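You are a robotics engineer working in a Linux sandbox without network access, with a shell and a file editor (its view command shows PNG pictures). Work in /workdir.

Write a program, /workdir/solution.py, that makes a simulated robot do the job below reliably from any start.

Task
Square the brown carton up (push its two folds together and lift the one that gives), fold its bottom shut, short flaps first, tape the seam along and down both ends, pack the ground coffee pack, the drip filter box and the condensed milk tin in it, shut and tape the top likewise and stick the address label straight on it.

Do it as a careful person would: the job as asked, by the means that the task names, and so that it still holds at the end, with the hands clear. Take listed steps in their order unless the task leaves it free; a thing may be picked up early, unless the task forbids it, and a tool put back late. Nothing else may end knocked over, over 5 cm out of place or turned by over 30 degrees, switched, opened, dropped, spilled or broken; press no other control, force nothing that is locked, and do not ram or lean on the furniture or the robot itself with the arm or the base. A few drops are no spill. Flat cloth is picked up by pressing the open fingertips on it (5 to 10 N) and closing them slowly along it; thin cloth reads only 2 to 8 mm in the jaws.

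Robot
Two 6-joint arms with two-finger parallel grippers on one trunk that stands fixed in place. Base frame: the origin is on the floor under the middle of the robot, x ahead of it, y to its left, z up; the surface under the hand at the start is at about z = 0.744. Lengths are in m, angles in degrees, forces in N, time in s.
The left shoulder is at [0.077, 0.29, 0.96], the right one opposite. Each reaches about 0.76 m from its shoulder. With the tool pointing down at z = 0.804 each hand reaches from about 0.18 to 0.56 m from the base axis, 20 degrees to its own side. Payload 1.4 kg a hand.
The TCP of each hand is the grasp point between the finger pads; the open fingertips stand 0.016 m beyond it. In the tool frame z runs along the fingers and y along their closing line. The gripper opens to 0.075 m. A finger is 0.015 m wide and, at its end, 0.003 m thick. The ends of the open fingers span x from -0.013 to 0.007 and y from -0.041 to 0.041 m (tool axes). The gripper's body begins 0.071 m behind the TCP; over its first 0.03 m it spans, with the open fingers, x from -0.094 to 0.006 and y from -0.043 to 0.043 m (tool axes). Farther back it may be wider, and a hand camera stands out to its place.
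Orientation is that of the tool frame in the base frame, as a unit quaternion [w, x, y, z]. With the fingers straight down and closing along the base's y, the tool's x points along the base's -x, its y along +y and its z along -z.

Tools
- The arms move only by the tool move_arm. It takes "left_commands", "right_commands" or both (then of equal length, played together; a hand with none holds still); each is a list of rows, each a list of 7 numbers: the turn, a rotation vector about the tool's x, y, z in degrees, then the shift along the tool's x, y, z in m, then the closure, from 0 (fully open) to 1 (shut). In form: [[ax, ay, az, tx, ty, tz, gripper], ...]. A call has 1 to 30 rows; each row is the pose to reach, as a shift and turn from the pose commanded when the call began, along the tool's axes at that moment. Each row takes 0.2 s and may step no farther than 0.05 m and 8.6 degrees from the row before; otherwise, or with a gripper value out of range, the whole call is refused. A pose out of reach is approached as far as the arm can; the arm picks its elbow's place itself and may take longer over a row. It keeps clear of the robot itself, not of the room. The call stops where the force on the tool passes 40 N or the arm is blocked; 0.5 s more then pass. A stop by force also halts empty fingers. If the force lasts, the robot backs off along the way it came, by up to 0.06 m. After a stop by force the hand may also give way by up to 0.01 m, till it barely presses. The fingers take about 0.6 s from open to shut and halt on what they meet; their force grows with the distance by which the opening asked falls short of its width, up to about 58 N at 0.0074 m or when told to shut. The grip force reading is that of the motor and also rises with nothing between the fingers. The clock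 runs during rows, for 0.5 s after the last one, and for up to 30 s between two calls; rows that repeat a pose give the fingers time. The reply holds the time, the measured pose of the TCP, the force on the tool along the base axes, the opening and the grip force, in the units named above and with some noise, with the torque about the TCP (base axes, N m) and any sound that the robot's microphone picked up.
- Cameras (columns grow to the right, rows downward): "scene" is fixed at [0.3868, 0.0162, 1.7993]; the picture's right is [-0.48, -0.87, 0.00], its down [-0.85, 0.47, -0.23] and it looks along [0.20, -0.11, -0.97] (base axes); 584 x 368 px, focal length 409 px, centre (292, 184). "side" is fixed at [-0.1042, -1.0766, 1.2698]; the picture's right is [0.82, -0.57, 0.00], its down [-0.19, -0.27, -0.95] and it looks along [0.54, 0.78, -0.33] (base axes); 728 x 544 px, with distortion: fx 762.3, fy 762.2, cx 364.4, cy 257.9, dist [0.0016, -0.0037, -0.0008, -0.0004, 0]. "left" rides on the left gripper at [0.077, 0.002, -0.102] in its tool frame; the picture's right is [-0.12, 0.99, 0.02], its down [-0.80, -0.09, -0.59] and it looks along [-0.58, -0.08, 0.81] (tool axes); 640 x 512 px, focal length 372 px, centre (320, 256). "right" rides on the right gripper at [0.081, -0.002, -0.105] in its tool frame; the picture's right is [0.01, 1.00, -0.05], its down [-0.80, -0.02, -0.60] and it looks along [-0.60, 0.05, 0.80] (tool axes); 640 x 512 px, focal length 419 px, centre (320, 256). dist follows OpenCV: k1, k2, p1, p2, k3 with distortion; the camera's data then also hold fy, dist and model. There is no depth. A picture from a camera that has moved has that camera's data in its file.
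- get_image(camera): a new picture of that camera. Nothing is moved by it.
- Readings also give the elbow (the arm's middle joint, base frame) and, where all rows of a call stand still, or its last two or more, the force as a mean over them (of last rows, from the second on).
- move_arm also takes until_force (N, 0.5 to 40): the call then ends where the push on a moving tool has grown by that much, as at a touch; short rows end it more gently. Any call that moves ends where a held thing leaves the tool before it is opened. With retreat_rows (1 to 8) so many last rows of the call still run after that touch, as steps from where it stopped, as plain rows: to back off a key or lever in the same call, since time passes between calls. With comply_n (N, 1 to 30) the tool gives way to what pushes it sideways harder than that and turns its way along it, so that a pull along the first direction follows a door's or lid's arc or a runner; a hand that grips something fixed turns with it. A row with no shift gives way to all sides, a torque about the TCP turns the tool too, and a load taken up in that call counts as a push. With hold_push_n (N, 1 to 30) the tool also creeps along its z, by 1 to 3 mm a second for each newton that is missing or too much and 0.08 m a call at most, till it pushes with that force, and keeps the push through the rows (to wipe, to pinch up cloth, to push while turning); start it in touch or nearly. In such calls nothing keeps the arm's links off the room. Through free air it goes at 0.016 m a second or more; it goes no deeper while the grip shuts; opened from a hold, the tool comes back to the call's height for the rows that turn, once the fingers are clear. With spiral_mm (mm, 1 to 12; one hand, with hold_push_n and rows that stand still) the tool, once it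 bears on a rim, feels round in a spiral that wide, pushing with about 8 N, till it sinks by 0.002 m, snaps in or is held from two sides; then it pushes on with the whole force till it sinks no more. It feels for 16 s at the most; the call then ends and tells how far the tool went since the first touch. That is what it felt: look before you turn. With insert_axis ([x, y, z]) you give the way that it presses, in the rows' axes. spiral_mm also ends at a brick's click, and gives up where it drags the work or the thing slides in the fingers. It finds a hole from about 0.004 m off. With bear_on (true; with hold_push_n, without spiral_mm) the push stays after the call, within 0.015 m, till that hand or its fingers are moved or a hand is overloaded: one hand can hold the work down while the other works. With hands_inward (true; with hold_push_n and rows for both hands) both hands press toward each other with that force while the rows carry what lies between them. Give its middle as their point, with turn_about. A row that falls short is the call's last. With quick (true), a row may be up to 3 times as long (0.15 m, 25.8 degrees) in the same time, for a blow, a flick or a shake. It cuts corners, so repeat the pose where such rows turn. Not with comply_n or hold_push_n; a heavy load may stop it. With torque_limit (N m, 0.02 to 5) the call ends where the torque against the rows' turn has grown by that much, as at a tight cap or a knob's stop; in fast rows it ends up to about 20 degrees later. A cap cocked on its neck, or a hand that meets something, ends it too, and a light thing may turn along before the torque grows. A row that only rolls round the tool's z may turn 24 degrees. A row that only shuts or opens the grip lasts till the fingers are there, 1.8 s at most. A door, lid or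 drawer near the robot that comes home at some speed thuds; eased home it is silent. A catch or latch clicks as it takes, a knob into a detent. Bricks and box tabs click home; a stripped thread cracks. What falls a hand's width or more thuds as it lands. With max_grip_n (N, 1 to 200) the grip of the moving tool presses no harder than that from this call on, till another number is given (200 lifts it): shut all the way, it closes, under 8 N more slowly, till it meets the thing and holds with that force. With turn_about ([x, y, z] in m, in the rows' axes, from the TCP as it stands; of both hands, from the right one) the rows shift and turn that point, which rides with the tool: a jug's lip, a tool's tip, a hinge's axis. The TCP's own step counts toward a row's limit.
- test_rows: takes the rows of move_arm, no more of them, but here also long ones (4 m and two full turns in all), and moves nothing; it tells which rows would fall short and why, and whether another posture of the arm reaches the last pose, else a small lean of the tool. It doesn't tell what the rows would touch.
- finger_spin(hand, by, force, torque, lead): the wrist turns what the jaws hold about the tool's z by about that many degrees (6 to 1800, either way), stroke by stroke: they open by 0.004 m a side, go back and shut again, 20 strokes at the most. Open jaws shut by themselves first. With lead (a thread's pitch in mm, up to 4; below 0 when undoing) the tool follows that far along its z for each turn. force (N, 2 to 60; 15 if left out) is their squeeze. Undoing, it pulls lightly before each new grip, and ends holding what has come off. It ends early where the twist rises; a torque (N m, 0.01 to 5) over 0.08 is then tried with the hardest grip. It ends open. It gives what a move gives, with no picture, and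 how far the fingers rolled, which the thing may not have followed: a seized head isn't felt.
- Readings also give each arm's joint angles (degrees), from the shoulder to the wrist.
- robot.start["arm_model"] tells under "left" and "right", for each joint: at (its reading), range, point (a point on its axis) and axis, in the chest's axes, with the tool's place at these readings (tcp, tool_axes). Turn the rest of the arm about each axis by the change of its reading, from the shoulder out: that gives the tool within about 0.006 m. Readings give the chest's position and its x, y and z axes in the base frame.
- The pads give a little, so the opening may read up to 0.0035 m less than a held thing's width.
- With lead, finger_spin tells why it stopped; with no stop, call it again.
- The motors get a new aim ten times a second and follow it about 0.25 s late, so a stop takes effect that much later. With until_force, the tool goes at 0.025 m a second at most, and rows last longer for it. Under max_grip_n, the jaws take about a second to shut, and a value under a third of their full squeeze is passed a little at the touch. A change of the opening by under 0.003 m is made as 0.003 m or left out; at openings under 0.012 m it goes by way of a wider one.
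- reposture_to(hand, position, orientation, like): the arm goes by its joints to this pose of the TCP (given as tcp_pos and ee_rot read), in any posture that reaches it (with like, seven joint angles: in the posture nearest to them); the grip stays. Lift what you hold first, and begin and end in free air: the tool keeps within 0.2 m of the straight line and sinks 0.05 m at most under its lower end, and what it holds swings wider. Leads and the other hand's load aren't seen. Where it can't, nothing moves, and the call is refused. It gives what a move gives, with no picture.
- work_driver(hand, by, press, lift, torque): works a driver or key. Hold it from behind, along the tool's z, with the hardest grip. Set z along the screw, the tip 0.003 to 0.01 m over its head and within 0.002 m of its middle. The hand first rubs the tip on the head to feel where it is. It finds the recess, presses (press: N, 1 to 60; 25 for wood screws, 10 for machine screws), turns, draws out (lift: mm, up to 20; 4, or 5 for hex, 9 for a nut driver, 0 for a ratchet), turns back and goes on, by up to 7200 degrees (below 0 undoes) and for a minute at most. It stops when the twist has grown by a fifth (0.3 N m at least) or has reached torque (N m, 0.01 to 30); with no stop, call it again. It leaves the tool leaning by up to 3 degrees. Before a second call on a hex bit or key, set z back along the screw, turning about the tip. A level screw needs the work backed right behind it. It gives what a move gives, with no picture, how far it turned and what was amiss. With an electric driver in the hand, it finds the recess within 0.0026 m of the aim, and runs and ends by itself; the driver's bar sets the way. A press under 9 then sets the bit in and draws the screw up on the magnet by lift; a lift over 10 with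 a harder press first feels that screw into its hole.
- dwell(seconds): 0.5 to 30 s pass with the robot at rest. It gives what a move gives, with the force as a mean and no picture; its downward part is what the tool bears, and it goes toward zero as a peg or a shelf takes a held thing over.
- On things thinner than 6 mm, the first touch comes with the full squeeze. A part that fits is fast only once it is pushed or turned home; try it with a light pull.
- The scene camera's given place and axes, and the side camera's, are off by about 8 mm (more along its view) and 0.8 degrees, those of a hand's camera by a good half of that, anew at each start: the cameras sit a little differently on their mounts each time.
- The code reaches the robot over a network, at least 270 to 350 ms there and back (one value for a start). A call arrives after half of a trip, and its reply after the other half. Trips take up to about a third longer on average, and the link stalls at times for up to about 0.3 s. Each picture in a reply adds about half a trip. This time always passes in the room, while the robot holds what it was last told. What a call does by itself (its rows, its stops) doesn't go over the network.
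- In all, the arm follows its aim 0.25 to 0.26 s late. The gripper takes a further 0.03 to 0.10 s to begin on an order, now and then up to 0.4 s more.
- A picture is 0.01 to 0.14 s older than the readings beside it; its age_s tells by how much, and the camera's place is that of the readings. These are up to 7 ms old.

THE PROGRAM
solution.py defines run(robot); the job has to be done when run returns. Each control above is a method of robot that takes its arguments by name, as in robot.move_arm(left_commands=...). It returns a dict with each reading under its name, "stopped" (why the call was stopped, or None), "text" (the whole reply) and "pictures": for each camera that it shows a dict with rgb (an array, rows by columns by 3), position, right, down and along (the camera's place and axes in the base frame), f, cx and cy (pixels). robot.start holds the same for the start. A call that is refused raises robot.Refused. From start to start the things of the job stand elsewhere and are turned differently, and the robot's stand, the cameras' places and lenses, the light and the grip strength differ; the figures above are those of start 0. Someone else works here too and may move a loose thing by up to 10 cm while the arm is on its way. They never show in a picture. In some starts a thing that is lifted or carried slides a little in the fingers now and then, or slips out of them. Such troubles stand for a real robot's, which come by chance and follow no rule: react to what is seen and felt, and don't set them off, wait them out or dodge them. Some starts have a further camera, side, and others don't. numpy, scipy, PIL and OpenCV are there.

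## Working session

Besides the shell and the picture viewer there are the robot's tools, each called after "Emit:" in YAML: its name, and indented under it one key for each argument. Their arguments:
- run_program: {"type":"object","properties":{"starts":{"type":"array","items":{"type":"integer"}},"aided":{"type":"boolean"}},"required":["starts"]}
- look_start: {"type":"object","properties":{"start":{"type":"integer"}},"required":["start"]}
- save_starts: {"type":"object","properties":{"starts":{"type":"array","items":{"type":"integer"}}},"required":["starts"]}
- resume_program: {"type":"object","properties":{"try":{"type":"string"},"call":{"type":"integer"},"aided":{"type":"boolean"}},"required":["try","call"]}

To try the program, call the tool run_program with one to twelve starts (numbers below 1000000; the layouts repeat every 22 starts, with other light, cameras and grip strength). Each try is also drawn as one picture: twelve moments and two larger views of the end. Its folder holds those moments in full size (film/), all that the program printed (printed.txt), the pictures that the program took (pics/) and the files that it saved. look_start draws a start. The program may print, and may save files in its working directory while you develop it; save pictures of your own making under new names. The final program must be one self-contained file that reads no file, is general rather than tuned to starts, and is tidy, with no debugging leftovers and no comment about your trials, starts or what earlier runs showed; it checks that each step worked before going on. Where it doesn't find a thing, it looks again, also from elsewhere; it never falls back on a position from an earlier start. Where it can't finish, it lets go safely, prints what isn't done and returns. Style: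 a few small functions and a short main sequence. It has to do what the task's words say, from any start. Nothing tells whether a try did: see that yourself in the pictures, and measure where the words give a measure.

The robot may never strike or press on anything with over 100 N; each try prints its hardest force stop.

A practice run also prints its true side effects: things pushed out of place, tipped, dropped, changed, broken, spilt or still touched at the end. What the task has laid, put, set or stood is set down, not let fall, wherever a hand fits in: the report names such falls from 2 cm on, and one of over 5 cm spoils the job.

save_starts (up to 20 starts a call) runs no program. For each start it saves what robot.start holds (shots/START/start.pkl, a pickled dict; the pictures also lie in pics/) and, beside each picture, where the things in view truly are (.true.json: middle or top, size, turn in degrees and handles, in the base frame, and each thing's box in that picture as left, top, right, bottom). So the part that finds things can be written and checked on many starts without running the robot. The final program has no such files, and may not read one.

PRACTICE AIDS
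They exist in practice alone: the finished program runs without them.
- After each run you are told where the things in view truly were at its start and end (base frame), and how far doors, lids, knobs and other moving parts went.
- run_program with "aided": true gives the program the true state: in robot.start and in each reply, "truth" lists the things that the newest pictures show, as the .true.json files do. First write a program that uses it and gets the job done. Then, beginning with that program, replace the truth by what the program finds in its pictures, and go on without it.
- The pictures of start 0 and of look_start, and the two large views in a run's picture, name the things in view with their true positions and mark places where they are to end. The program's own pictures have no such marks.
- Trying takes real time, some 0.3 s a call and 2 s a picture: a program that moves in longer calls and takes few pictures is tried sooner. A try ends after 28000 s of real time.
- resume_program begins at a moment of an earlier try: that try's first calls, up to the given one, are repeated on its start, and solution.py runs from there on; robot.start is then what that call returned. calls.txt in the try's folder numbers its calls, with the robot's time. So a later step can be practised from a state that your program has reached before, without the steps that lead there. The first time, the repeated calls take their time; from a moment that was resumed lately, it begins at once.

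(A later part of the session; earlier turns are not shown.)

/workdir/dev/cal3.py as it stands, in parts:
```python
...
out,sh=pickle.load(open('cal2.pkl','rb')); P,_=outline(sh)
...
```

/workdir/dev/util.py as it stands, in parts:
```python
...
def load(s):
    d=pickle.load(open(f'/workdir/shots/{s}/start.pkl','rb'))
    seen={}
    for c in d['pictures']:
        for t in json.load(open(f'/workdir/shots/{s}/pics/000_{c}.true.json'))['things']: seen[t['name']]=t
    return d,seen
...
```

View /workdir/pics/m.png

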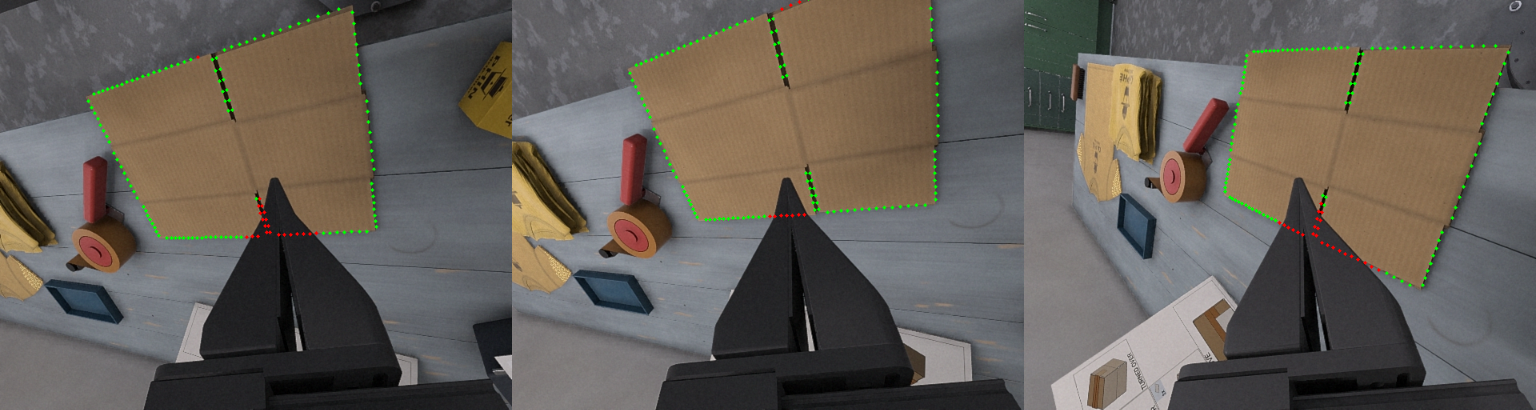

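```bash
cd /workdir/dev && export OMP_NUM_THREADS=1 OPENBLAS_NUM_THREADS=1 && python3 -c "import matplotlib" ; python3 - <<'EOF'
from cal3 import *
oa,_=pickle.load(open('cal2_a.pkl','rb'))
h='left'; D,mp,mR=out[3,h]; D=[d for i,d in enumerate(D) if i==0 or np.abs(d['qq']-[44,22,80,62,72,45]).max()>4]+oa[3,h][0]
L=[]
for d in D:
    p,R,pts,ax=fk(h,d['qq'],True); c,R1=d['cR']; Rt=R1@mR.T@Rot.from_rotvec(np.radians([-.48,.03,-.41])).as_matrix().T; pt=c-Rt@(mp+mR@[0,0,.008])
    W=pt-Rt@[0.044,0,0.1663]
    L.append((pts[4][0],I(pts[4]*1000),I((W-pts[4])*1000),I(pts[3]*1000),I(pts[2]*1000),I(d['qq'])))
for l in sorted(L): print(*[x.ljust(14) for x in l[1:]])
EOF
```

```text
212,-11,1200   32,10,-15      200,14,1269    91,236,1219    64,11,81,66,106,45
262,31,1113    32,13,-15      243,56,1180    94,255,1221    53,8,105,41,90,-38
272,96,1094    34,11,-15      258,110,1166   81,280,1224    44,2,115,47,72,45
273,96,1045    34,11,-17      242,126,1105   81,280,1224    44,2,130,13,72,64
277,-23,1139   37,13,-14      266,-6,1210    125,203,1206   56,22,81,61,72,45
304,34,1057    29,13,-15      281,59,1123    122,232,1214   47,16,109,28,79,-34
307,60,1214    31,9,-15       282,84,1279    106,255,1220   44,10,80,62,72,45
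308,-3,1078    31,14,-14      290,20,1146    134,209,1205   51,22,96,39,83,-24
313,125,1046   34,12,-17      278,150,1106   94,277,1223    35,5,127,13,52,90
324,44,1079    33,12,-12      322,46,1153    145,218,1205   44,22,94,62,71,45
325,42,1137    34,12,-13      325,43,1211    144,219,1206   44,22,81,77,71,45
340,31,1142    34,12,-14      325,45,1213    143,220,1206   44,21,81,62,72,44
340,29,1143    34,13,-13      324,44,1214    143,219,1206   44,21,81,61,56,45
340,28,1141    30,12,-14      325,42,1212    144,218,1205   44,22,80,62,71,10
340,29,1142    36,14,-15      325,44,1213    144,219,1206   44,21,81,62,71,79
340,30,1141    34,12,-14      326,44,1212    144,219,1206   44,22,81,62,87,44
345,25,1207    32,11,-16      319,50,1272    143,220,1206   44,21,67,61,72,44
350,118,973    30,10,-14      312,142,1032   157,239,1206   32,21,126,-5,47,98
350,131,1046   29,10,-13      328,144,1115   128,260,1217   30,13,115,32,52,13
353,16,1149    33,12,-15      325,44,1212    144,219,1206   44,21,81,45,72,44
362,8,1063     31,13,-11      358,13,1136    179,185,1180   44,33,80,62,71,44
369,41,1141    32,13,-14      356,52,1213    163,214,1198   40,26,75,66,62,50
388,-18,1161   13,8,-11       372,-3,1232    199,165,1159   44,41,46,76,71,44
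391,94,1143    29,11,-14      373,105,1213   159,238,1206   32,22,80,61,72,44
410,57,1097    21,9,-11       398,65,1170    192,209,1184   35,32,75,62,55,55
430,93,1029    18,10,-11      417,100,1102   207,218,1178   29,34,87,47,43,63
434,41,1043    14,9,-9        425,47,1116    221,188,1157   35,42,71,59,53,23
439,72,1075    14,7,-10       431,77,1148    216,206,1169   31,38,71,64,49,55
446,128,1077   13,7,-10       433,134,1150   205,235,1185   24,32,80,58,38,44
472,105,1077   7,5,-9         464,109,1150   236,217,1158   25,41,64,67,41,102
484,108,971    6,4,-5         484,107,1045   266,206,1125   24,51,71,58,33,65Traceback (most recent call last):
  File "<string>", line 1, in <module>
    import matplotlib
ModuleNotFoundError: No module named 'matplotlib'
```

```bash
cd /workdir/dev && export OMP_NUM_THREADS=1 OPENBLAS_NUM_THREADS=1 && cat > cal5.py <<'EOF'
from cal3 import *
oa,_=pickle.load(open('cal2_a.pkl','rb'))
D,mp,mR=out[3,'left']; oa[3,'left'][0].extend([d for i,d in enumerate(D) if i==0 or np.abs(d['qq']-[44,22,80,62,72,45]).max()>4])
def jac(h,q):
    p,R,pts,ax=fk(h,q,True); return np.r_[np.cross(ax,p-pts).T,ax.T]
for (s,h),(D,mp,mR) in oa.items():
    for d in D: d['Ji']=np.degrees(np.linalg.inv(jac(h,d['qq']))[:,:3])/1000
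    n=len(D)
    def cam(d,x,sc):
        q=d['qq']+x[:6]+np.r_[0,x[6:8].repeat(2)*d['tau'][1:5],0]
        p,R=fk(h,q); p=p+sc*x[8:11]/1000
        return p+R@(mp+mR@x[11:14]/1000),R@Rot.from_rotvec(np.radians(x[14:17])).as_matrix()@mR
    def pe(d,x,sc):
        c,R=cam(d,x,sc); c1,R1=d['cR']; e=Rot.from_matrix(R1@R.T).as_rotvec(); return np.r_[(c1-c+np.cross(e,R[:,2]*0.3))*1000,np.degrees(e)*3]
    sg=np.array([1,1,1,5,3,3,.2,1,30,30,30,3,3,8,.4,.4,.4])
    r=least_squares(lambda y:np.r_[np.concatenate([pe(d,y,y[17+i]) for i,d in enumerate(D)]),y[:17]/sg*0.7,(y[17:]-1)*8],np.r_[np.zeros(17),np.ones(n)],loss='cauchy',f_scale=2)
    x=r.x; print(s,h,np.round(x[:17],1),np.round(np.std(r.fun[:6*n]),2))
    L=sorted([(np.linalg.norm(d['Ji']@x[8:11]),x[17+i],d['qq'][2]) for i,d in enumerate(D)])
    print(' '.join(f'{a:.0f}:{b:.2f}' for a,b,c in L))
EOF
python3 cal5.py
```

```text
3 left [-0.4 -0.8  0.7  6.8 -1.4  1.   0.1  1.  37.7  4.9 -5.4 -0.6 -1.7 11.9 -0.5  0.   0. ] 0.64
9:0.92 10:0.99 10:1.02 10:1.04 10:0.97 11:0.99 11:0.99 11:1.03 11:1.06 11:1.05 12:1.03 12:1.03 12:1.05 12:1.02 12:1.05 12:1.04 12:1.12 13:1.00 13:1.07 13:0.98 13:1.02 13:1.03 14:1.00 16:0.73 16:0.74 17:0.62 18:0.64 18:0.59 19:0.47 21:0.41 23:0.41
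3 right [ -1.   -1.5  -1.1   1.6  -0.6   1.7   0.    0.1   1.4   4.2 -15.1   1.7   5.8  -1.3   0.1   0.5  -0. ] 0.98
4:1.15 4:0.98 4:0.97 4:0.98 4:1.07 5:1.15 5:1.05 5:0.92 5:0.93 5:0.93 5:1.11 5:0.97 5:0.81 6:0.83
18 left [ 0.3  0.6 -0.1  2.3 -0.3  3.1  0.  -0.7 12.3  8.8 -0.9 -3.   0.2 14.1 -0.3 -0.6  0. ] 1.53
3:1.10 3:0.98 3:1.10 3:0.94 3:1.05 4:0.94 4:1.04 4:1.19 4:0.75 5:1.04 5:0.91 5:0.89 5:0.89
18 right [-0.8 -0.   0.8  1.9 -1.9 -2.   0.   0.  13.1 -0.5  0.3  0.2  1.3  6.   0.3 -0.3 -0. ] 0.98
4:1.04 4:1.00 4:1.00 4:1.07 4:1.00 4:1.04 4:0.94 5:1.09 5:0.83 5:1.04 5:0.94 5:1.01 5:0.96 7:0.95
9 left [-1.6  0.1  0.9  0.  -4.2  0.6 -0.   0.6  1.   6.3  4.8 -1.8 -3.1 15.9 -0.2  0.1  0. ] 0.72
1:0.94 2:1.00 2:1.00 2:0.94 2:1.03 2:1.14 2:0.96 2:1.01 2:1.02 2:0.97 2:0.99 2:1.04 4:0.95
9 right [ 0.1 -0.6  1.9  1.9  1.9  0.7  0.   1.6 19.7  7.9  6.3 -5.8 -2.   6.1 -0.8 -0.   0.2] 2.01
7:1.23 7:0.92 7:1.31 8:0.97 8:1.07 8:0.87 9:0.95 9:1.08 10:0.90 10:1.02 12:0.85 12:0.91
```

```bash
cd /workdir; ls; ls dev; cat dev/lib.py
```

```text
dev
pics
runs
shots
solution.py
start0
__pycache__
cal.pkl
cal1.py
cal1b.py
cal2.pkl
cal2.py
cal2_a.pkl
cal2b.py
cal3.py
cal4.py
cal5.py
cal_a.pkl
lib.py
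mont.py
util.py
import numpy as np, cv2, pickle, os, time
from scipy.spatial.transform import Rotation as Rot, Slerp
np.set_printoptions(precision=4, suppress=True, linewidth=200)
SIDES=('left','right')
def unit(v):
    v=np.asarray(v,float); return v/np.linalg.norm(v)
def rot(axis,deg): return Rot.from_rotvec(unit(axis)*np.radians(deg)).as_matrix()
X,Y,Z=np.eye(3)
DOWN=np.diag([-1.,1,-1])
def down(yaw): return rot(Z,yaw)@DOWN
def frame(z,x):
    z=unit(z); x=unit(np.asarray(x,float)-z*(z@x)); return np.stack([x,np.cross(z,x),z],1)
def q2R(q): return Rot.from_quat([q[1],q[2],q[3],q[0]]).as_matrix()
def rv(R): return np.degrees(Rot.from_matrix(R).as_rotvec())
def I(v): return ','.join(str(int(round(x))) for x in v)
LOG=[None]
def log(*a):
    if LOG[0] is None: LOG[0]=open('log.txt','a')
    print(*a,file=LOG[0],flush=True)
class Kin:
    def __init__(s,m,chest=(0,0,0.96)):
        k=[0,1,3,4,5,6]
        s.at=np.array(m['at'])[k]; s.rng=np.array(m['range'])[k]; s.pt=np.array(m['point'])[k]+chest
        s.ax=np.array([unit(a) for a in np.array(m['axis'])[k]]); s.tcp=np.array(m['tcp'])+chest
        s.R=Rot.from_matrix(np.array(m['tool_axes']).T).as_matrix()
    def fk(s,q,full=False):
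        R=np.eye(3); t=np.zeros(3); pts=[]; axs=[]
        for p,a,d in zip(s.pt,s.ax,np.radians(np.asarray(q)-s.at)):
            pts.append(R@p+t); axs.append(R@a)
            Ri=cv2.Rodrigues(a*d)[0]; t=t+R@(p-Ri@p); R=R@Ri
        if full: return R@s.tcp+t,R@s.R,np.array(pts),np.array(axs)
        return R@s.tcp+t,R@s.R
    def ik(s,p,R,q=None,it=60):
        q=np.array(s.at if q is None else q,float)
        for _ in range(it):
            p0,R0,pts,axs=s.fk(q,True)
            e=np.r_[p-p0,0.2*Rot.from_matrix(R@R0.T).as_rotvec()]
            if np.linalg.norm(e)<1e-5: break
            J=np.r_[np.cross(axs,p0-pts).T,0.2*axs.T]
            dq=np.degrees(np.linalg.solve(J.T@J+1e-4*np.eye(6),J.T@e))
            q=np.clip(q+dq*min(1,20/np.abs(dq).max()),s.rng[:,0],s.rng[:,1])
        return q,np.linalg.norm(e)
class Bot:
    def __init__(s,robot,state=None):
        s.r=robot; s.last=dict(robot.start); s.n=0; s.T={}
        s.cmd={h:s.pose(h) for h in SIDES if h+'_tcp_pos' in s.last}; s.g={h:0. for h in SIDES}
        s.mem={}
        if state:
            d=pickle.load(open(state,'rb')); s.cmd,s.g,s.n,s.mem,s.T=d['cmd'],d['g'],d['n'],d['mem'],d['T']; s.last={**d['last'],**s.last}
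        else:
            s.mem['model']=robot.start['arm_model']
            s.cmd={h:(s.cmd[h][0],DOWN) for h in SIDES}
        s.kin={h:Kin(s.mem['model'][h]) for h in SIDES}
        for t in robot.start.get('truth',[]): s.T[t['name']]=t
    def pose(s,h): return np.array(s.last[h+'_tcp_pos']),q2R(s.last[h+'_ee_rot'])
    def q(s,h): return np.array(s.last[h+'_joint angles'])[[0,1,3,4,5,6]]
    def call(s,name,**kw):
        r=getattr(s.r,name)(**kw); s.n+=1
        s.last.update({k:v for k,v in r.items() if k not in('pictures','truth')})
        for t in r.get('truth',[]): s.T[t['name']]=t
        return r
    def mark(s,name):
        last={k:v for k,v in s.last.items() if k not in('pictures','truth')}
        pickle.dump(dict(cmd=s.cmd,g=s.g,n=s.n,mem=s.mem,last=last,T=s.T),open(f'state_{s.n}.pkl','wb'))
        log('MARK',name,s.n)
    def pic(s,name,*cams):
        out={}
        for c in cams:
            try: p=s.call('get_image',camera=c)['pictures'][c]
            except s.r.Refused: s.n+=1; continue
            cv2.imwrite(f'{s.n:03d}_{name}_{c}.png',p['rgb'][...,::-1]); out[c]=p
            pickle.dump(dict(p,T=dict(s.T),last={k:v for k,v in s.last.items() if k not in('pictures','truth')}),open(f'{s.n:03d}_{name}_{c}.pkl','wb'))
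        return out
    def move(s,left=None,right=None,v=0.2,w=40,**kw):
        """waypoints (p,R,g); None keeps"""
        ways={h:(x if isinstance(x,list) else [x]) for h,x in zip(SIDES,(left,right)) if x is not None}
        N=max(map(len,ways.values())); rows={h:[] for h in ways}; cur={h:(*s.cmd[h],s.g[h]) for h in ways}
        for i in range(N):
            nxt={}
            for h,ws in ways.items():
                wp=(tuple(ws[min(i,len(ws)-1)])+(None,None))[:3]
                nxt[h]=tuple(c if x is None else np.asarray(x,float) for x,c in zip(wp,cur[h]))
            n=max(1,*[int(np.ceil(max(np.linalg.norm(nxt[h][0]-cur[h][0])/(v*.2),np.linalg.norm(rv(cur[h][1].T@nxt[h][1]))/(w*.2))-1e-6)) for h in ways])
            for h in ways:
                d=np.radians(rv(cur[h][1].T@nxt[h][1]))
                for k in range(1,n+1):
                    f=k/n; rows[h].append((cur[h][0]+f*(nxt[h][0]-cur[h][0]),cur[h][1]@Rot.from_rotvec(f*d).as_matrix(),cur[h][2]+f*(nxt[h][2]-cur[h][2])))
            cur=nxt
        M=len(next(iter(rows.values())))
        for a in range(0,M,30):
            args={}
            for h in ways:
                p0,R0=s.cmd[h]
                args[h+'_commands']=[[*map(float,rv(R0.T@R)),*map(float,R0.T@(p-p0)),float(np.clip(g,0,1))] for p,R,g in rows[h][a:a+30]]
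            r=s.call('move_arm',**args,**kw)
            if 'out of reach' in r['text'] and not r['stopped']: r['stopped']='reach'
            for h in ways:
                p,R,g=rows[h][a:a+30][-1]; s.g[h]=float(g); pm,Rm=s.pose(h)
                log(f"#{s.n} {h[0]} p={I(pm*1000)} dp={I((pm-p)*1000)} dr={I(rv(Rm@R.T))} F={I(r[h+'_wrist_force'])} g={r[h+'_finger_gap']*1000:.0f} q={I(s.q(h))}")
                s.cmd[h]=(pm,Rm) if r['stopped'] else (p,R)
            extra=[l for l in r['text'].split('\n') if not l.startswith(('time_s','left_','right_','chest','left joints allow','right joints allow','stops so far'))]
            if extra or r['stopped']: log('   ',r['stopped'],extra)
            if r['stopped']: break
        return r
    def carton(s):
        T=s.T; c=T['brown carton']
        return f"carton {I(np.array(c['centre'])*1000)} yaw {c['yaw']:.0f} tilt {c['tilt']} | "+' '.join(''.join(w[0] for w in k.split()[2:])+f"={t['now']:.1f}" for k,t in sorted(T.items()) if 'now' in t and abs(t['now'])>1 and 'back wall' not in k)

SIGN={'left':-1,'right':1}
LO=np.array([-148,-88,2,-88,2,-118.]); HI=np.array([173,118,175,88,178,118.])
def Ry(a): c,s=np.cos(a),np.sin(a); return np.array([[c,0,s],[0,1,0],[-s,0,c]])
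def Rz(a): c,s=np.cos(a),np.sin(a); return np.array([[c,-s,0],[s,c,0],[0,0,1]])
def Rx(a): c,s=np.cos(a),np.sin(a); return np.array([[1,0,0],[0,c,-s],[0,s,c]])
def fk(h,q,full=False):
    s=SIGN[h]; a=np.radians(q)
    R=Rz(s*a[0]); p0=np.array([0.06,-0.3*s,0.96]); p1=p0+R[:,0]*0.02; y=R[:,1]
    R=R@Ry(a[1]); p2=p1+R[:,2]*0.264
    R=R@Ry(a[2]-np.pi/2); p3=p2+R@[0.245,0,0.06]
    R=R@Ry(a[3]); p4=p3+R[:,0]*0.074; a5=-s*R[:,2]
    R=R@Rz(-s*(a[4]-np.pi/2))@Rx(s*a[5])@Ry(np.pi/2); p=p4+R@[0.044,0,0.1663]
    if full: return p,R,np.array([p0,p1,p2,p3,p4,p4]),np.array([s*Z,y,y,y,a5,s*R[:,2]])
    return p,R
def ik(h,p,R):
    s=SIGN[h]; W=p-R@[0.044,0,0.1663]-[0.06,-0.3*s,0.96]
    a1=np.arctan2(W[1],W[0]); M=Rz(-a1)@R@Ry(-np.pi/2)
    ph=np.arctan2(-M[2,0],M[0,0]); a5=np.arcsin(np.clip(M[1,0],-1,1)); a6=np.arctan2(-M[1,2],M[1,1])
    r=np.hypot(W[0],W[1])-0.02-0.074*np.cos(ph); z=W[2]+0.074*np.sin(ph)
    L=np.hypot(0.245,0.06); c=(r*r+z*z-0.264**2-L*L)/(2*0.264*L)
    e=np.arccos(np.clip(c,-1,1))-max(c-1,0)
    a2=np.arctan2(r,z)-np.arctan2(L*np.sin(e),0.264+L*np.cos(e)); a3=e+np.arctan2(0.06,0.245)
    return np.degrees([s*a1,a2,a3,ph+np.pi/2-a2-a3,np.pi/2-s*a5,s*a6])
def margin(q): return min((q-LO).min(),(HI-q).min(),q[2]-18)
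def jpath(h,q0,q1,g=None):
    n=int(np.abs(q1-q0).max()/4)+1
    while True:
        P=[fk(h,q0+(q1-q0)*k/n) for k in range(n+1)]
        if all(np.linalg.norm(a[0]-b[0])<0.038 and np.linalg.norm(rv(a[1].T@b[1]))<7.8 for a,b in zip(P,P[1:])): return [(*x,g) for x in P[1:]]
        n+=1
```

```bash
cd /workdir; cat solution.py; cat dev/util.py; cat dev/cal1.py; cat dev/cal5.py; cat dev/mont.py
```

```text
import sys
sys.path.insert(0,'/workdir/dev')
from lib import *
PARK=np.array([-25,-10,100,70,90,0.])
def run(robot):
    b=Bot(robot)
    def goq(**qs): b.move(**{h:jpath(h,ik(h,*b.cmd[h]),q,1)+[(None,)]*4 for h,q in qs.items()})
    q0=np.array([44,22,80,62,72,45.])
    goq(left=q0,right=PARK); b.pic('cal','left')
    for d in ([12,0,0,0,0,0],[0,12,0,0,0,0],[0,0,14,0,0,0],[0,0,0,16,0,0],[0,0,0,0,16,0],[0,0,0,0,0,35],[0,20,-35,15,0,0],[0,-20,50,-50,0,20],[-20,10,0,-5,-35,0]):
        for k in (1,0,-1,0):
            q=q0+k*np.array(d)
            if margin(q)<3: continue
            goq(left=q); b.pic('cal','left')
import pickle, json, numpy as np, cv2
def load(s):
    d=pickle.load(open(f'/workdir/shots/{s}/start.pkl','rb'))
    seen={}
    for c in d['pictures']:
        for t in json.load(open(f'/workdir/shots/{s}/pics/000_{c}.true.json'))['things']: seen[t['name']]=t
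    return d,seen
def proj(p,P):
    D=np.asarray(P,float)-np.array(p['position'])
    z=D@np.array(p['along'])
    return np.stack([p['cx']+p['f']*(D@np.array(p['right']))/z, p['cy']+p.get('fy',p['f'])*(D@np.array(p['down']))/z],-1)
def ortho(p,z,x0=0.0,x1=1.0,y0=-0.8,y1=0.6,res=0.003):
    xs=np.arange(x1,x0,-res); ys=np.arange(y1,y0,-res)
    X,Y=np.meshgrid(xs,ys,indexing='ij')
    uv=proj(p,np.stack([X,Y,np.full_like(X,z)],-1)).astype(np.float32)
    return cv2.remap(p['rgb'],uv[...,0],uv[...,1],cv2.INTER_LINEAR)
def rect(p,c,yaw,half=(0.2,0.12),res=0.0005,grid=0.02,ex=None,ey=None):
    """top view about c: image right = u (yaw), image up = v"""
    a=np.radians(yaw); u=np.array([np.cos(a),np.sin(a),0]); v=np.array([-np.sin(a),np.cos(a),0])
    if ex is not None: u,v=ex,ey
    us=np.arange(-half[0],half[0],res); vs=np.arange(half[1],-half[1],-res)
    U,V=np.meshgrid(us,vs)
    uv=proj(p,np.asarray(c)+U[...,None]*u+V[...,None]*v).astype(np.float32)
    im=cv2.remap(p['rgb'],uv[...,0],uv[...,1],cv2.INTER_CUBIC)[...,::-1].copy()
    if grid:
        for i in range(-30,31):
            for j in range(-30,31):
                cv2.circle(im,(int((i*grid+half[0])/res),int((half[1]-j*grid)/res)),3 if i%5==0 and j%5==0 else 1,(0,255,0),-1)
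    return im
def pk(run,pat):
    import glob
    return pickle.load(open(sorted(glob.glob(f'/workdir/runs/{run}*/{pat}.pkl'))[-1],'rb'))
import sys,glob; sys.path.insert(0,'/workdir/dev')
from util import *
from lib import *
from scipy.optimize import least_squares
from scipy.ndimage import map_coordinates
SH0=np.array([-0.107,-0.111,0.258,0.262,0.123,0.1265,0.0365,0.043])
def outline(sh):
    xa,xaw,xb,xbw,ys,yl,s0,s1=sh; P=[];N=[]
    zt=lambda x:np.interp(x,[-0.11,0.04],[0.0075,0.0127])
    def seg(a,b,n,k):
        for t in np.linspace(0.08,0.92,k):
            p=np.array(a)*(1-t)+np.array(b)*t; P.append([*p,zt(p[0])]); N.append([*n,0])
    for s in(1,-1):
        seg((xa,s*ys),(s0,s*ys),(0,s),14); seg((s1,s*yl),(xb,s*yl),(0,s),20)
        seg((xa,s*.05),(xa,s*ys),(-1,0),8); seg((xb,s*.053),(xb,s*yl),(1,0),8)
    seg((xaw,-.045),(xaw,.045),(-1,0),8); seg((xbw,-.048),(xbw,.048),(1,0),8)
    for s in(1,-1):
        seg((s0,s*.056),(s0,s*ys),(1,0),6); seg((s1,s*.056),(s1,s*ys),(-1,0),6)
    return np.array(P),np.array(N)
def campose(p): return np.array(p['position']),Rot.from_matrix(np.stack([p['right'],p['down'],p['along']],1)).as_matrix()
def pr(p,c,R,P):
    D=(P-c)@R; return D[:,:2]/D[:,2:]*p['f']+[p['cx'],p['cy']]
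def edges(p,F,c,R,P,N,rng,occ):
    uv=pr(p,c,R,P); t=pr(p,c,R,P+np.cross(N,Z)*1e-3)-uv; n0=pr(p,c,R,P+N*1e-3)-uv
    n=np.c_[t[:,1],-t[:,0]]; n/=np.linalg.norm(n,axis=1)[:,None]; n*=np.sign((n*n0).sum(1))[:,None]
    s=np.arange(-rng,rng+.1,.5); Q=uv[:,None]+n[:,None]*s[:,None]
    V=map_coordinates(F,[Q[...,1],Q[...,0]],order=1,cval=np.nan)
    G=np.nan_to_num(V[:,:-2]-V[:,2:]); k=G.argmax(1); i=np.arange(len(k)); ok=(k>0)&(k<G.shape[1]-1); k=np.clip(k,1,G.shape[1]-2)
    a,b,cc=G[i,k-1],G[i,k],G[i,k+1]; d=s[k+1]+.5*.5*(a-cc)/np.minimum(a-2*b+cc,-1e-6)
    ok&=(b>4)&(a>0)&(cc>0)
    return uv+n*d[:,None],n,ok
def delta(c,R,x): return c+x[:3],Rot.from_rotvec(x[3:]).as_matrix()@R
if __name__=='__main__':
  data=[]
  for s in (3,18,9):
    d,T=load(s); zt=T['brown carton']['foot_top_z'][0]
    a=np.array(T['brown carton back wall']['pivot'])-T['brown carton left wall']['centre']; Rc=Rz(np.arctan2(a[1],a[0])); O=np.array([*T['brown carton']['centre'][:2],zt])
    P,N=outline(SH0); P=P@Rc.T+O; N=N@Rc.T
    for h in SIDES:
        pics=[pickle.load(open(f,'rb')) for f in sorted(glob.glob(f'/workdir/runs/008_start{s}/*_cal_{h}.pkl'))]
        Fs=[cv2.GaussianBlur(p['rgb'][...,0].astype(np.float32)-p['rgb'][...,2],(0,0),1) for p in pics]
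        occ=(np.abs(np.array(Fs)-np.median(Fs,0)).max(0)<9); occ=cv2.dilate(cv2.morphologyEx(occ.astype(np.uint8),cv2.MORPH_OPEN,np.ones((5,5))),np.ones((15,15)))>0
        for p,F in zip(pics,Fs):
            F[occ]=np.nan
            c0,R0=campose(p); x=np.zeros(6)
            for rng in (60,40,25,12,6,4,3):
                q,n,ok=edges(p,F,*delta(c0,R0,x),P,N,rng,occ)
                if rng>6: ok[-24:]=False
                f=lambda x:np.r_[((pr(p,*delta(c0,R0,x),P[ok])-q[ok])*n[ok]).sum(1),x/np.repeat([.02,.07],3)*rng/6]
                r=least_squares(f,x,loss='cauchy',f_scale=rng/5); x=r.x
            data.append(dict(s=s,h=h,p={k:v for k,v in p.items() if k!='rgb'},x=x,q=q,n=n,ok=ok,O=O,Rc=Rc))
            if len(data)%5==0: print(s,h,I(x[:3]*1000),np.round(np.degrees(x[3:]),1),ok.sum(),np.round(np.median(np.abs(r.fun)),2))
  pickle.dump(data,open('/workdir/dev/cal.pkl','wb'))
from cal3 import *
oa,_=pickle.load(open('cal2_a.pkl','rb'))
D,mp,mR=out[3,'left']; oa[3,'left'][0].extend([d for i,d in enumerate(D) if i==0 or np.abs(d['qq']-[44,22,80,62,72,45]).max()>4])
def jac(h,q):
    p,R,pts,ax=fk(h,q,True); return np.r_[np.cross(ax,p-pts).T,ax.T]
for (s,h),(D,mp,mR) in oa.items():
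    for d in D: d['Ji']=np.degrees(np.linalg.inv(jac(h,d['qq']))[:,:3])/1000
    n=len(D)
    def cam(d,x,sc):
        q=d['qq']+x[:6]+np.r_[0,x[6:8].repeat(2)*d['tau'][1:5],0]
        p,R=fk(h,q); p=p+sc*x[8:11]/1000
        return p+R@(mp+mR@x[11:14]/1000),R@Rot.from_rotvec(np.radians(x[14:17])).as_matrix()@mR
    def pe(d,x,sc):
        c,R=cam(d,x,sc); c1,R1=d['cR']; e=Rot.from_matrix(R1@R.T).as_rotvec(); return np.r_[(c1-c+np.cross(e,R[:,2]*0.3))*1000,np.degrees(e)*3]
    sg=np.array([1,1,1,5,3,3,.2,1,30,30,30,3,3,8,.4,.4,.4])
    r=least_squares(lambda y:np.r_[np.concatenate([pe(d,y,y[17+i]) for i,d in enumerate(D)]),y[:17]/sg*0.7,(y[17:]-1)*8],np.r_[np.zeros(17),np.ones(n)],loss='cauchy',f_scale=2)
    x=r.x; print(s,h,np.round(x[:17],1),np.round(np.std(r.fun[:6*n]),2))
    L=sorted([(np.linalg.norm(d['Ji']@x[8:11]),x[17+i],d['qq'][2]) for i,d in enumerate(D)])
    print(' '.join(f'{a:.0f}:{b:.2f}' for a,b,c in L))
import sys,glob,cv2,numpy as np,os
# usage: mont.py run cols width patterns...
run=sorted(glob.glob(f'/workdir/runs/{sys.argv[1]}*'))[-1]; cols=int(sys.argv[2]); W=int(sys.argv[3])
fs=[f for pat in sys.argv[4:] for f in sorted(glob.glob(f'{run}/{pat}.png'))]
ims=[]
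for f in fs:
    im=cv2.imread(f); k=W/im.shape[1]; im=cv2.resize(im,(W,int(im.shape[0]*k)),interpolation=cv2.INTER_AREA if k<1 else cv2.INTER_CUBIC)
    cv2.putText(im,os.path.basename(f)[:-4],(3,14),0,0.5,(0,255,255),1); ims.append(im)
rows=[]
for i in range(0,len(ims),cols):
    r=ims[i:i+cols]; H=max(x.shape[0] for x in r)
    r=[np.pad(x,((0,H-x.shape[0]),(0,0),(0,0))) for x in r]+[np.zeros((H,W,3),np.uint8)]*(cols-len(r))
    rows.append(np.hstack(r))
cv2.imwrite('/workdir/pics/m.png',np.vstack(rows)); print(run,len(fs))
```

View /workdir/start0/pics/000_side.png

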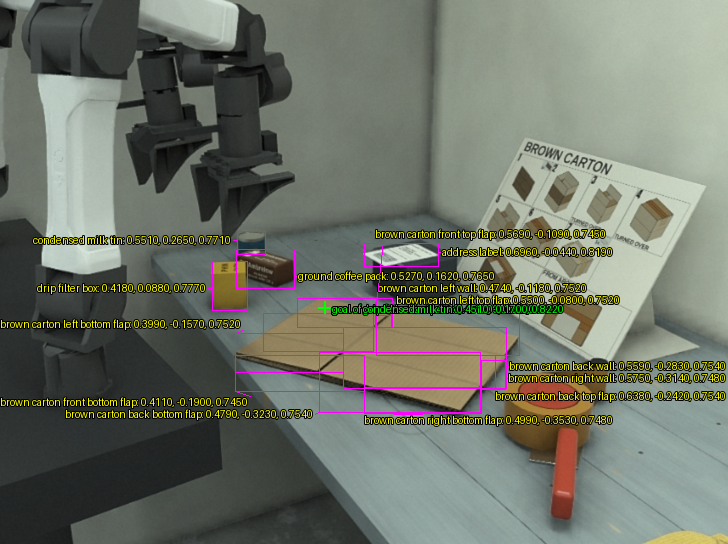

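View /workdir/start0/pics/000_scene.png

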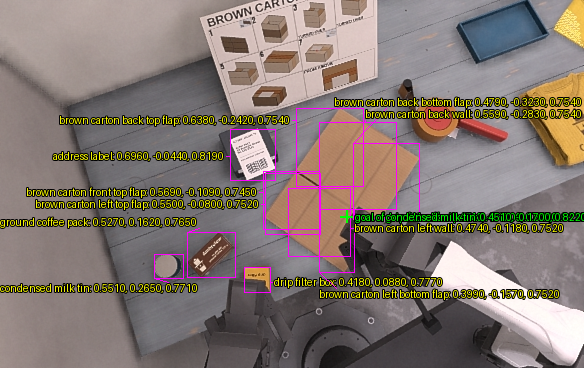

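```bash
cd /workdir; cat shots/0/pics/000_scene.true.json | head -c 6000; echo; cat dev/cal2.py; cat dev/cal3.py; ls pics
```

```text
{"time_s": 0.0, "things": [{"name": "brown carton", "centre": [0.49, -0.149, 0.745], "size": [0.22, 0.101, 0.004], "yaw": -63.0, "tilt": 0, "foot_top_z": [0.744, 0.747]}, {"name": "ground coffee pack", "centre": [0.527, 0.162, 0.765], "size": [0.107, 0.052, 0.043], "yaw": -74.0, "tilt": 0, "foot_top_z": [0.744, 0.787], "box": [187, 232, 235, 277]}, {"name": "brown carton inside", "top": [0.451, -0.17, 0.822], "size": [0.208, 0.138], "yaw": -63.0}, {"name": "drip filter box", "centre": [0.418, 0.088, 0.777], "size": [0.058, 0.058, 0.067], "yaw": 64.0, "tilt": 0, "foot_top_z": [0.744, 0.811], "box": [244, 267, 270, 292]}, {"name": "condensed milk tin", "centre": [0.551, 0.265, 0.771], "size": [0.055, 0.055, 0.056], "yaw": 113.0, "tilt": 0, "foot_top_z": [0.744, 0.799], "box": [154, 254, 183, 278]}, {"name": "address label", "centre": [0.696, -0.044, 0.819], "size": [0.076, 0.114, 0.0], "yaw": -95.0, "tilt": 0, "foot_top_z": [0.818, 0.819], "box": [230, 129, 275, 180]}, {"name": "brown carton left bottom flap", "centre": [0.399, -0.157, 0.752], "handles": [[0.383, -0.192, 0.753]], "moves": "turns", "axis": [0.46, -0.89, 0.03], "pivot": [0.433, -0.14, 0.752], "now": 0.0, "shut_open": [90.0, 0.0], "box": [319, 209, 354, 272]}, {"name": "brown carton front bottom flap", "centre": [0.411, -0.19, 0.745], "handles": [[0.368, -0.172, 0.745]], "moves": "turns", "axis": [-0.46, 0.89, 0.0], "pivot": [0.445, -0.173, 0.745], "now": 0.0, "shut_open": [90.0, 0.0]}, {"name": "brown carton left wall", "centre": [0.474, -0.118, 0.752], "moves": "turns", "axis": [-0.89, -0.46, 0.0], "pivot": [0.508, -0.185, 0.753], "now": 2.0, "shut_open": [90.0, 0.0], "box":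 [288, 188, 350, 256]}, {"name": "brown carton back bottom flap", "centre": [0.479, -0.323, 0.754], "handles": [[0.469, -0.369, 0.754]], "moves": "turns", "axis": [0.46, -0.89, 0.0], "pivot": [0.513, -0.306, 0.754], "now": 0.0, "shut_open": [90.0, 0.0], "box": [353, 143, 419, 219]}, {"name": "brown carton left top flap", "centre": [0.55, -0.08, 0.752], "handles": [[0.576, -0.066, 0.752]], "moves": "turns", "axis": [-0.46, 0.89, -0.03], "pivot": [0.516, -0.097, 0.752], "now": 0.0, "shut_open": [90.0, 0.0], "box": [265, 173, 320, 234]}, {"name": "brown carton front top flap", "centre": [0.569, -0.109, 0.745], "handles": [[0.596, -0.095, 0.745]], "moves": "turns", "axis": [0.46, -0.89, 0.0], "pivot": [0.535, -0.126, 0.745], "now": 0.0, "shut_open": [90.0, 0.0], "box": [263, 171, 319, 229]}, {"name": "brown carton right bottom flap", "centre": [0.499, -0.353, 0.748], "handles": [[0.462, -0.345, 0.747]], "moves": "turns", "axis": [-0.46, 0.89, -0.03], "pivot": [0.533, -0.335, 0.748], "now": -0.0, "shut_open": [90.0, 0.0]}, {"name": "brown carton back wall", "centre": [0.559, -0.283, 0.754], "moves": "turns", "axis": [-0.89, -0.46, 0.0], "pivot": [0.609, -0.381, 0.753], "now": 178.0, "shut_open": [90.0, 0.0], "box": [319, 122, 396, 209]}, {"name": "brown carton right wall", "centre": [0.575, -0.314, 0.748], "moves": "turns", "axis": [-0.89, -0.46, 0.0], "pivot": [0.54, -0.247, 0.747], "now": 2.0, "shut_open": [90.0, 0.0]}, {"name": "brown carton back top flap", "centre": [0.638, -0.242, 0.754], "handles": [[0.664, -0.229, 0.754]], "moves": "turns", "axis": [-0.46, 0.89, 0.0], "pivot": [0.604, -0.26, 0.754], "now": 0.0, "shut_open": [90.0, 0.0], "box": [296, 108, 363, 186]}]}
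from cal1 import *
data=[d for d in pickle.load(open('/workdir/dev/cal.pkl','rb')) if d['ok'].sum()>55]
def res(d,c,R,P):
    ok=d['ok']; return ((pr(d['p'],c,R,P[ok]@d['Rc'].T+d['O'])-d['q'][ok])*d['n'][ok]).sum(1)
# shape by alternation
sh=SH0.copy()
for it in range(12):
    P,_=outline(sh)
    for d in data:
        c0,R0=campose(d['p']); d['x']=least_squares(lambda x:res(d,*delta(c0,R0,x),P),d['x'],loss='cauchy',f_scale=.5,max_nfev=5).x; d['cR']=delta(c0,R0,d['x'])
    r=least_squares(lambda s:np.r_[np.concatenate([res(d,*d['cR'],P) for P in [outline(s)[0]] for d in data]),(s[[1,3]]-SH0[[1,3]])*1e5],sh,loss='soft_l1',f_scale=.5,max_nfev=3); sh=r.x
print(sh,np.median(np.abs(r.fun)))
P,_=outline(sh)
def torques(h,q):
    p,R,pts,ax=fk(h,q,True)
    ms=[(1,1.47,(pts[1]+pts[2])/2),(2,0.98,(pts[2]+pts[3])/2),(3,0.47,pts[4]-SIGN[h]*ax[4]*0.05),(4,0.40,pts[4]+R[:,2]*.035),(5,0.5,pts[4]+R[:,2]*.09)]
    return np.array([sum(m*ax[j]@np.cross(c-pts[j],-9.81*Z) for k,m,c in ms if k>=j) for j in range(6)])
out={}
for s in (3,18,9):
  st,_=load(s)
  for h in SIDES:
    D=[d for d in data if d['s']==s and d['h']==h]
    M=[(q2R(d['p']['last'][h+'_ee_rot']),np.array(d['p']['last'][h+'_tcp_pos']),*campose(d['p'])) for d in D]
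    R0=q2R(st[h+'_ee_rot']); c,Rc=campose(st['pictures'][h]); mp=R0.T@(c-st[h+'_tcp_pos']); mR=R0.T@Rc
    for d in D:
        c,R=campose(d['p']); Rt=R@mR.T; d['qq']=ik(h,c-Rt@mp,Rt); d['tau']=torques(h,d['qq'])
        c,R=d['cR']; Rt=R@mR.T; d['dq']=ik(h,c-Rt@mp,Rt)-d['qq']
    out[s,h]=(D,mp,mR)
pickle.dump((out,sh),open('/workdir/dev/cal2.pkl','wb'))
for k in [(3,'left'),(18,'right')]:
    for d in out[k][0]: print(I(d['qq']),np.round(d['tau'][1:5],2),np.round(d['dq'],1))
from cal1 import *
out,sh=pickle.load(open('cal2.pkl','rb')); P,_=outline(sh)
def res(d,c,R,P):
    ok=d['ok']; return ((pr(d['p'],c,R,P[ok]@d['Rc'].T+d['O'])-d['q'][ok])*d['n'][ok]).sum(1)
names={'off':(0,6,3.),'sag':(6,11,2.),'mnt':(11,17,2.),'base':(17,20,20.),'gain':(20,26,3.),'brot':(26,28,2.),'len':(28,31,5.),'dir':(31,37,1.),'sgn':(37,39,1.),'quad':(39,45,3.),'skew':(45,55,2.),'wrot':(55,58,5.),'arot':(58,61,5.)}
Q0=np.array([20,25,90,50,75,20])
def model(h,d,x,mp,mR):
    u=np.radians(d['qq']-Q0)
    p,R,pts,ax=fk(h,d['qq']+x[:6]+np.r_[0,x[6:11]*d['tau'][1:]]+x[20:26]*u+x[39:45]*u*u+x[31:37]*d['dir']+np.r_[0,0,0,x[37:39]*np.tanh(d['tau'][3:5]/.05),0],True)
    for j in range(5,0,-1):
        a=unit(np.cross(ax[j],[0,0,1] if j<4 else ax[j-1])); b=np.cross(ax[j],a)
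        if x[43+2*j] or x[44+2*j]:
            B=Rot.from_rotvec(np.radians(a*x[43+2*j]+b*x[44+2*j])).as_matrix(); p=pts[j]+B@(p-pts[j]); R=B@R
    for j in range(3): p=p+unit(pts[j+2]-pts[j+1])*x[28+j]/1000
    B=Rot.from_rotvec(np.radians([*x[26:28],0])).as_matrix(); s=np.array([0.06,-0.3*SIGN[h],0.96]); p=s+B@(p-s); R=B@R
    p=p+x[17:20]/1000; R=Rot.from_rotvec(np.radians(x[55:58]+Rz(np.radians(SIGN[h]*d['qq'][0]))@x[58:61])).as_matrix()@R
    return p+R@(mp+mR@x[11:14]*0.003),R@Rot.from_rotvec(np.radians(x[14:17]*0.3)).as_matrix()@mR
for D,_,_ in out.values():
    for i,d in enumerate(D): d['dir']=np.sign(d['qq']-D[i-1]['qq'])
if __name__=='__main__':
  for ex in (['dir','wrot'],['dir','arot'],['dir','wrot','base']):
    use=['off','mnt','sag']+ex
    print(use)
    idx=np.concatenate([np.arange(*names[u][:2]) for u in use]); sg=np.concatenate([np.full(names[u][1]-names[u][0],names[u][2]) for u in use])
    for (s,h),(D,mp,mR) in out.items():
        def full(y): x=np.zeros(61); x[idx]=y; return x
        r=least_squares(lambda y:np.r_[np.concatenate([res(d,*model(h,d,full(y),mp,mR),P) for d in D])*0.3,y/sg*0.5],np.zeros(len(idx)),loss='soft_l1',f_scale=1,max_nfev=30)
        x=full(r.x); E=[]
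        for d in D:
            c,R=model(h,d,x,mp,mR); c1,R1=d['cR']; E.append((c-R@mR.T@mp)-(c1-R1@mR.T@mp))
        print(' ',s,h[0],f'{np.median(np.abs(r.fun))/.3:.2f}px',np.round(np.median(np.abs(E),0)*1000,1),' '.join(u+str(np.round(x[slice(*names[u][:2])],1).tolist()).replace(' ','') for u in (use if len(ex)==2 and 'wrot' in ex else ex[1:])))
all_ortho.png
all_scene.png
all_side.png
m.png
```

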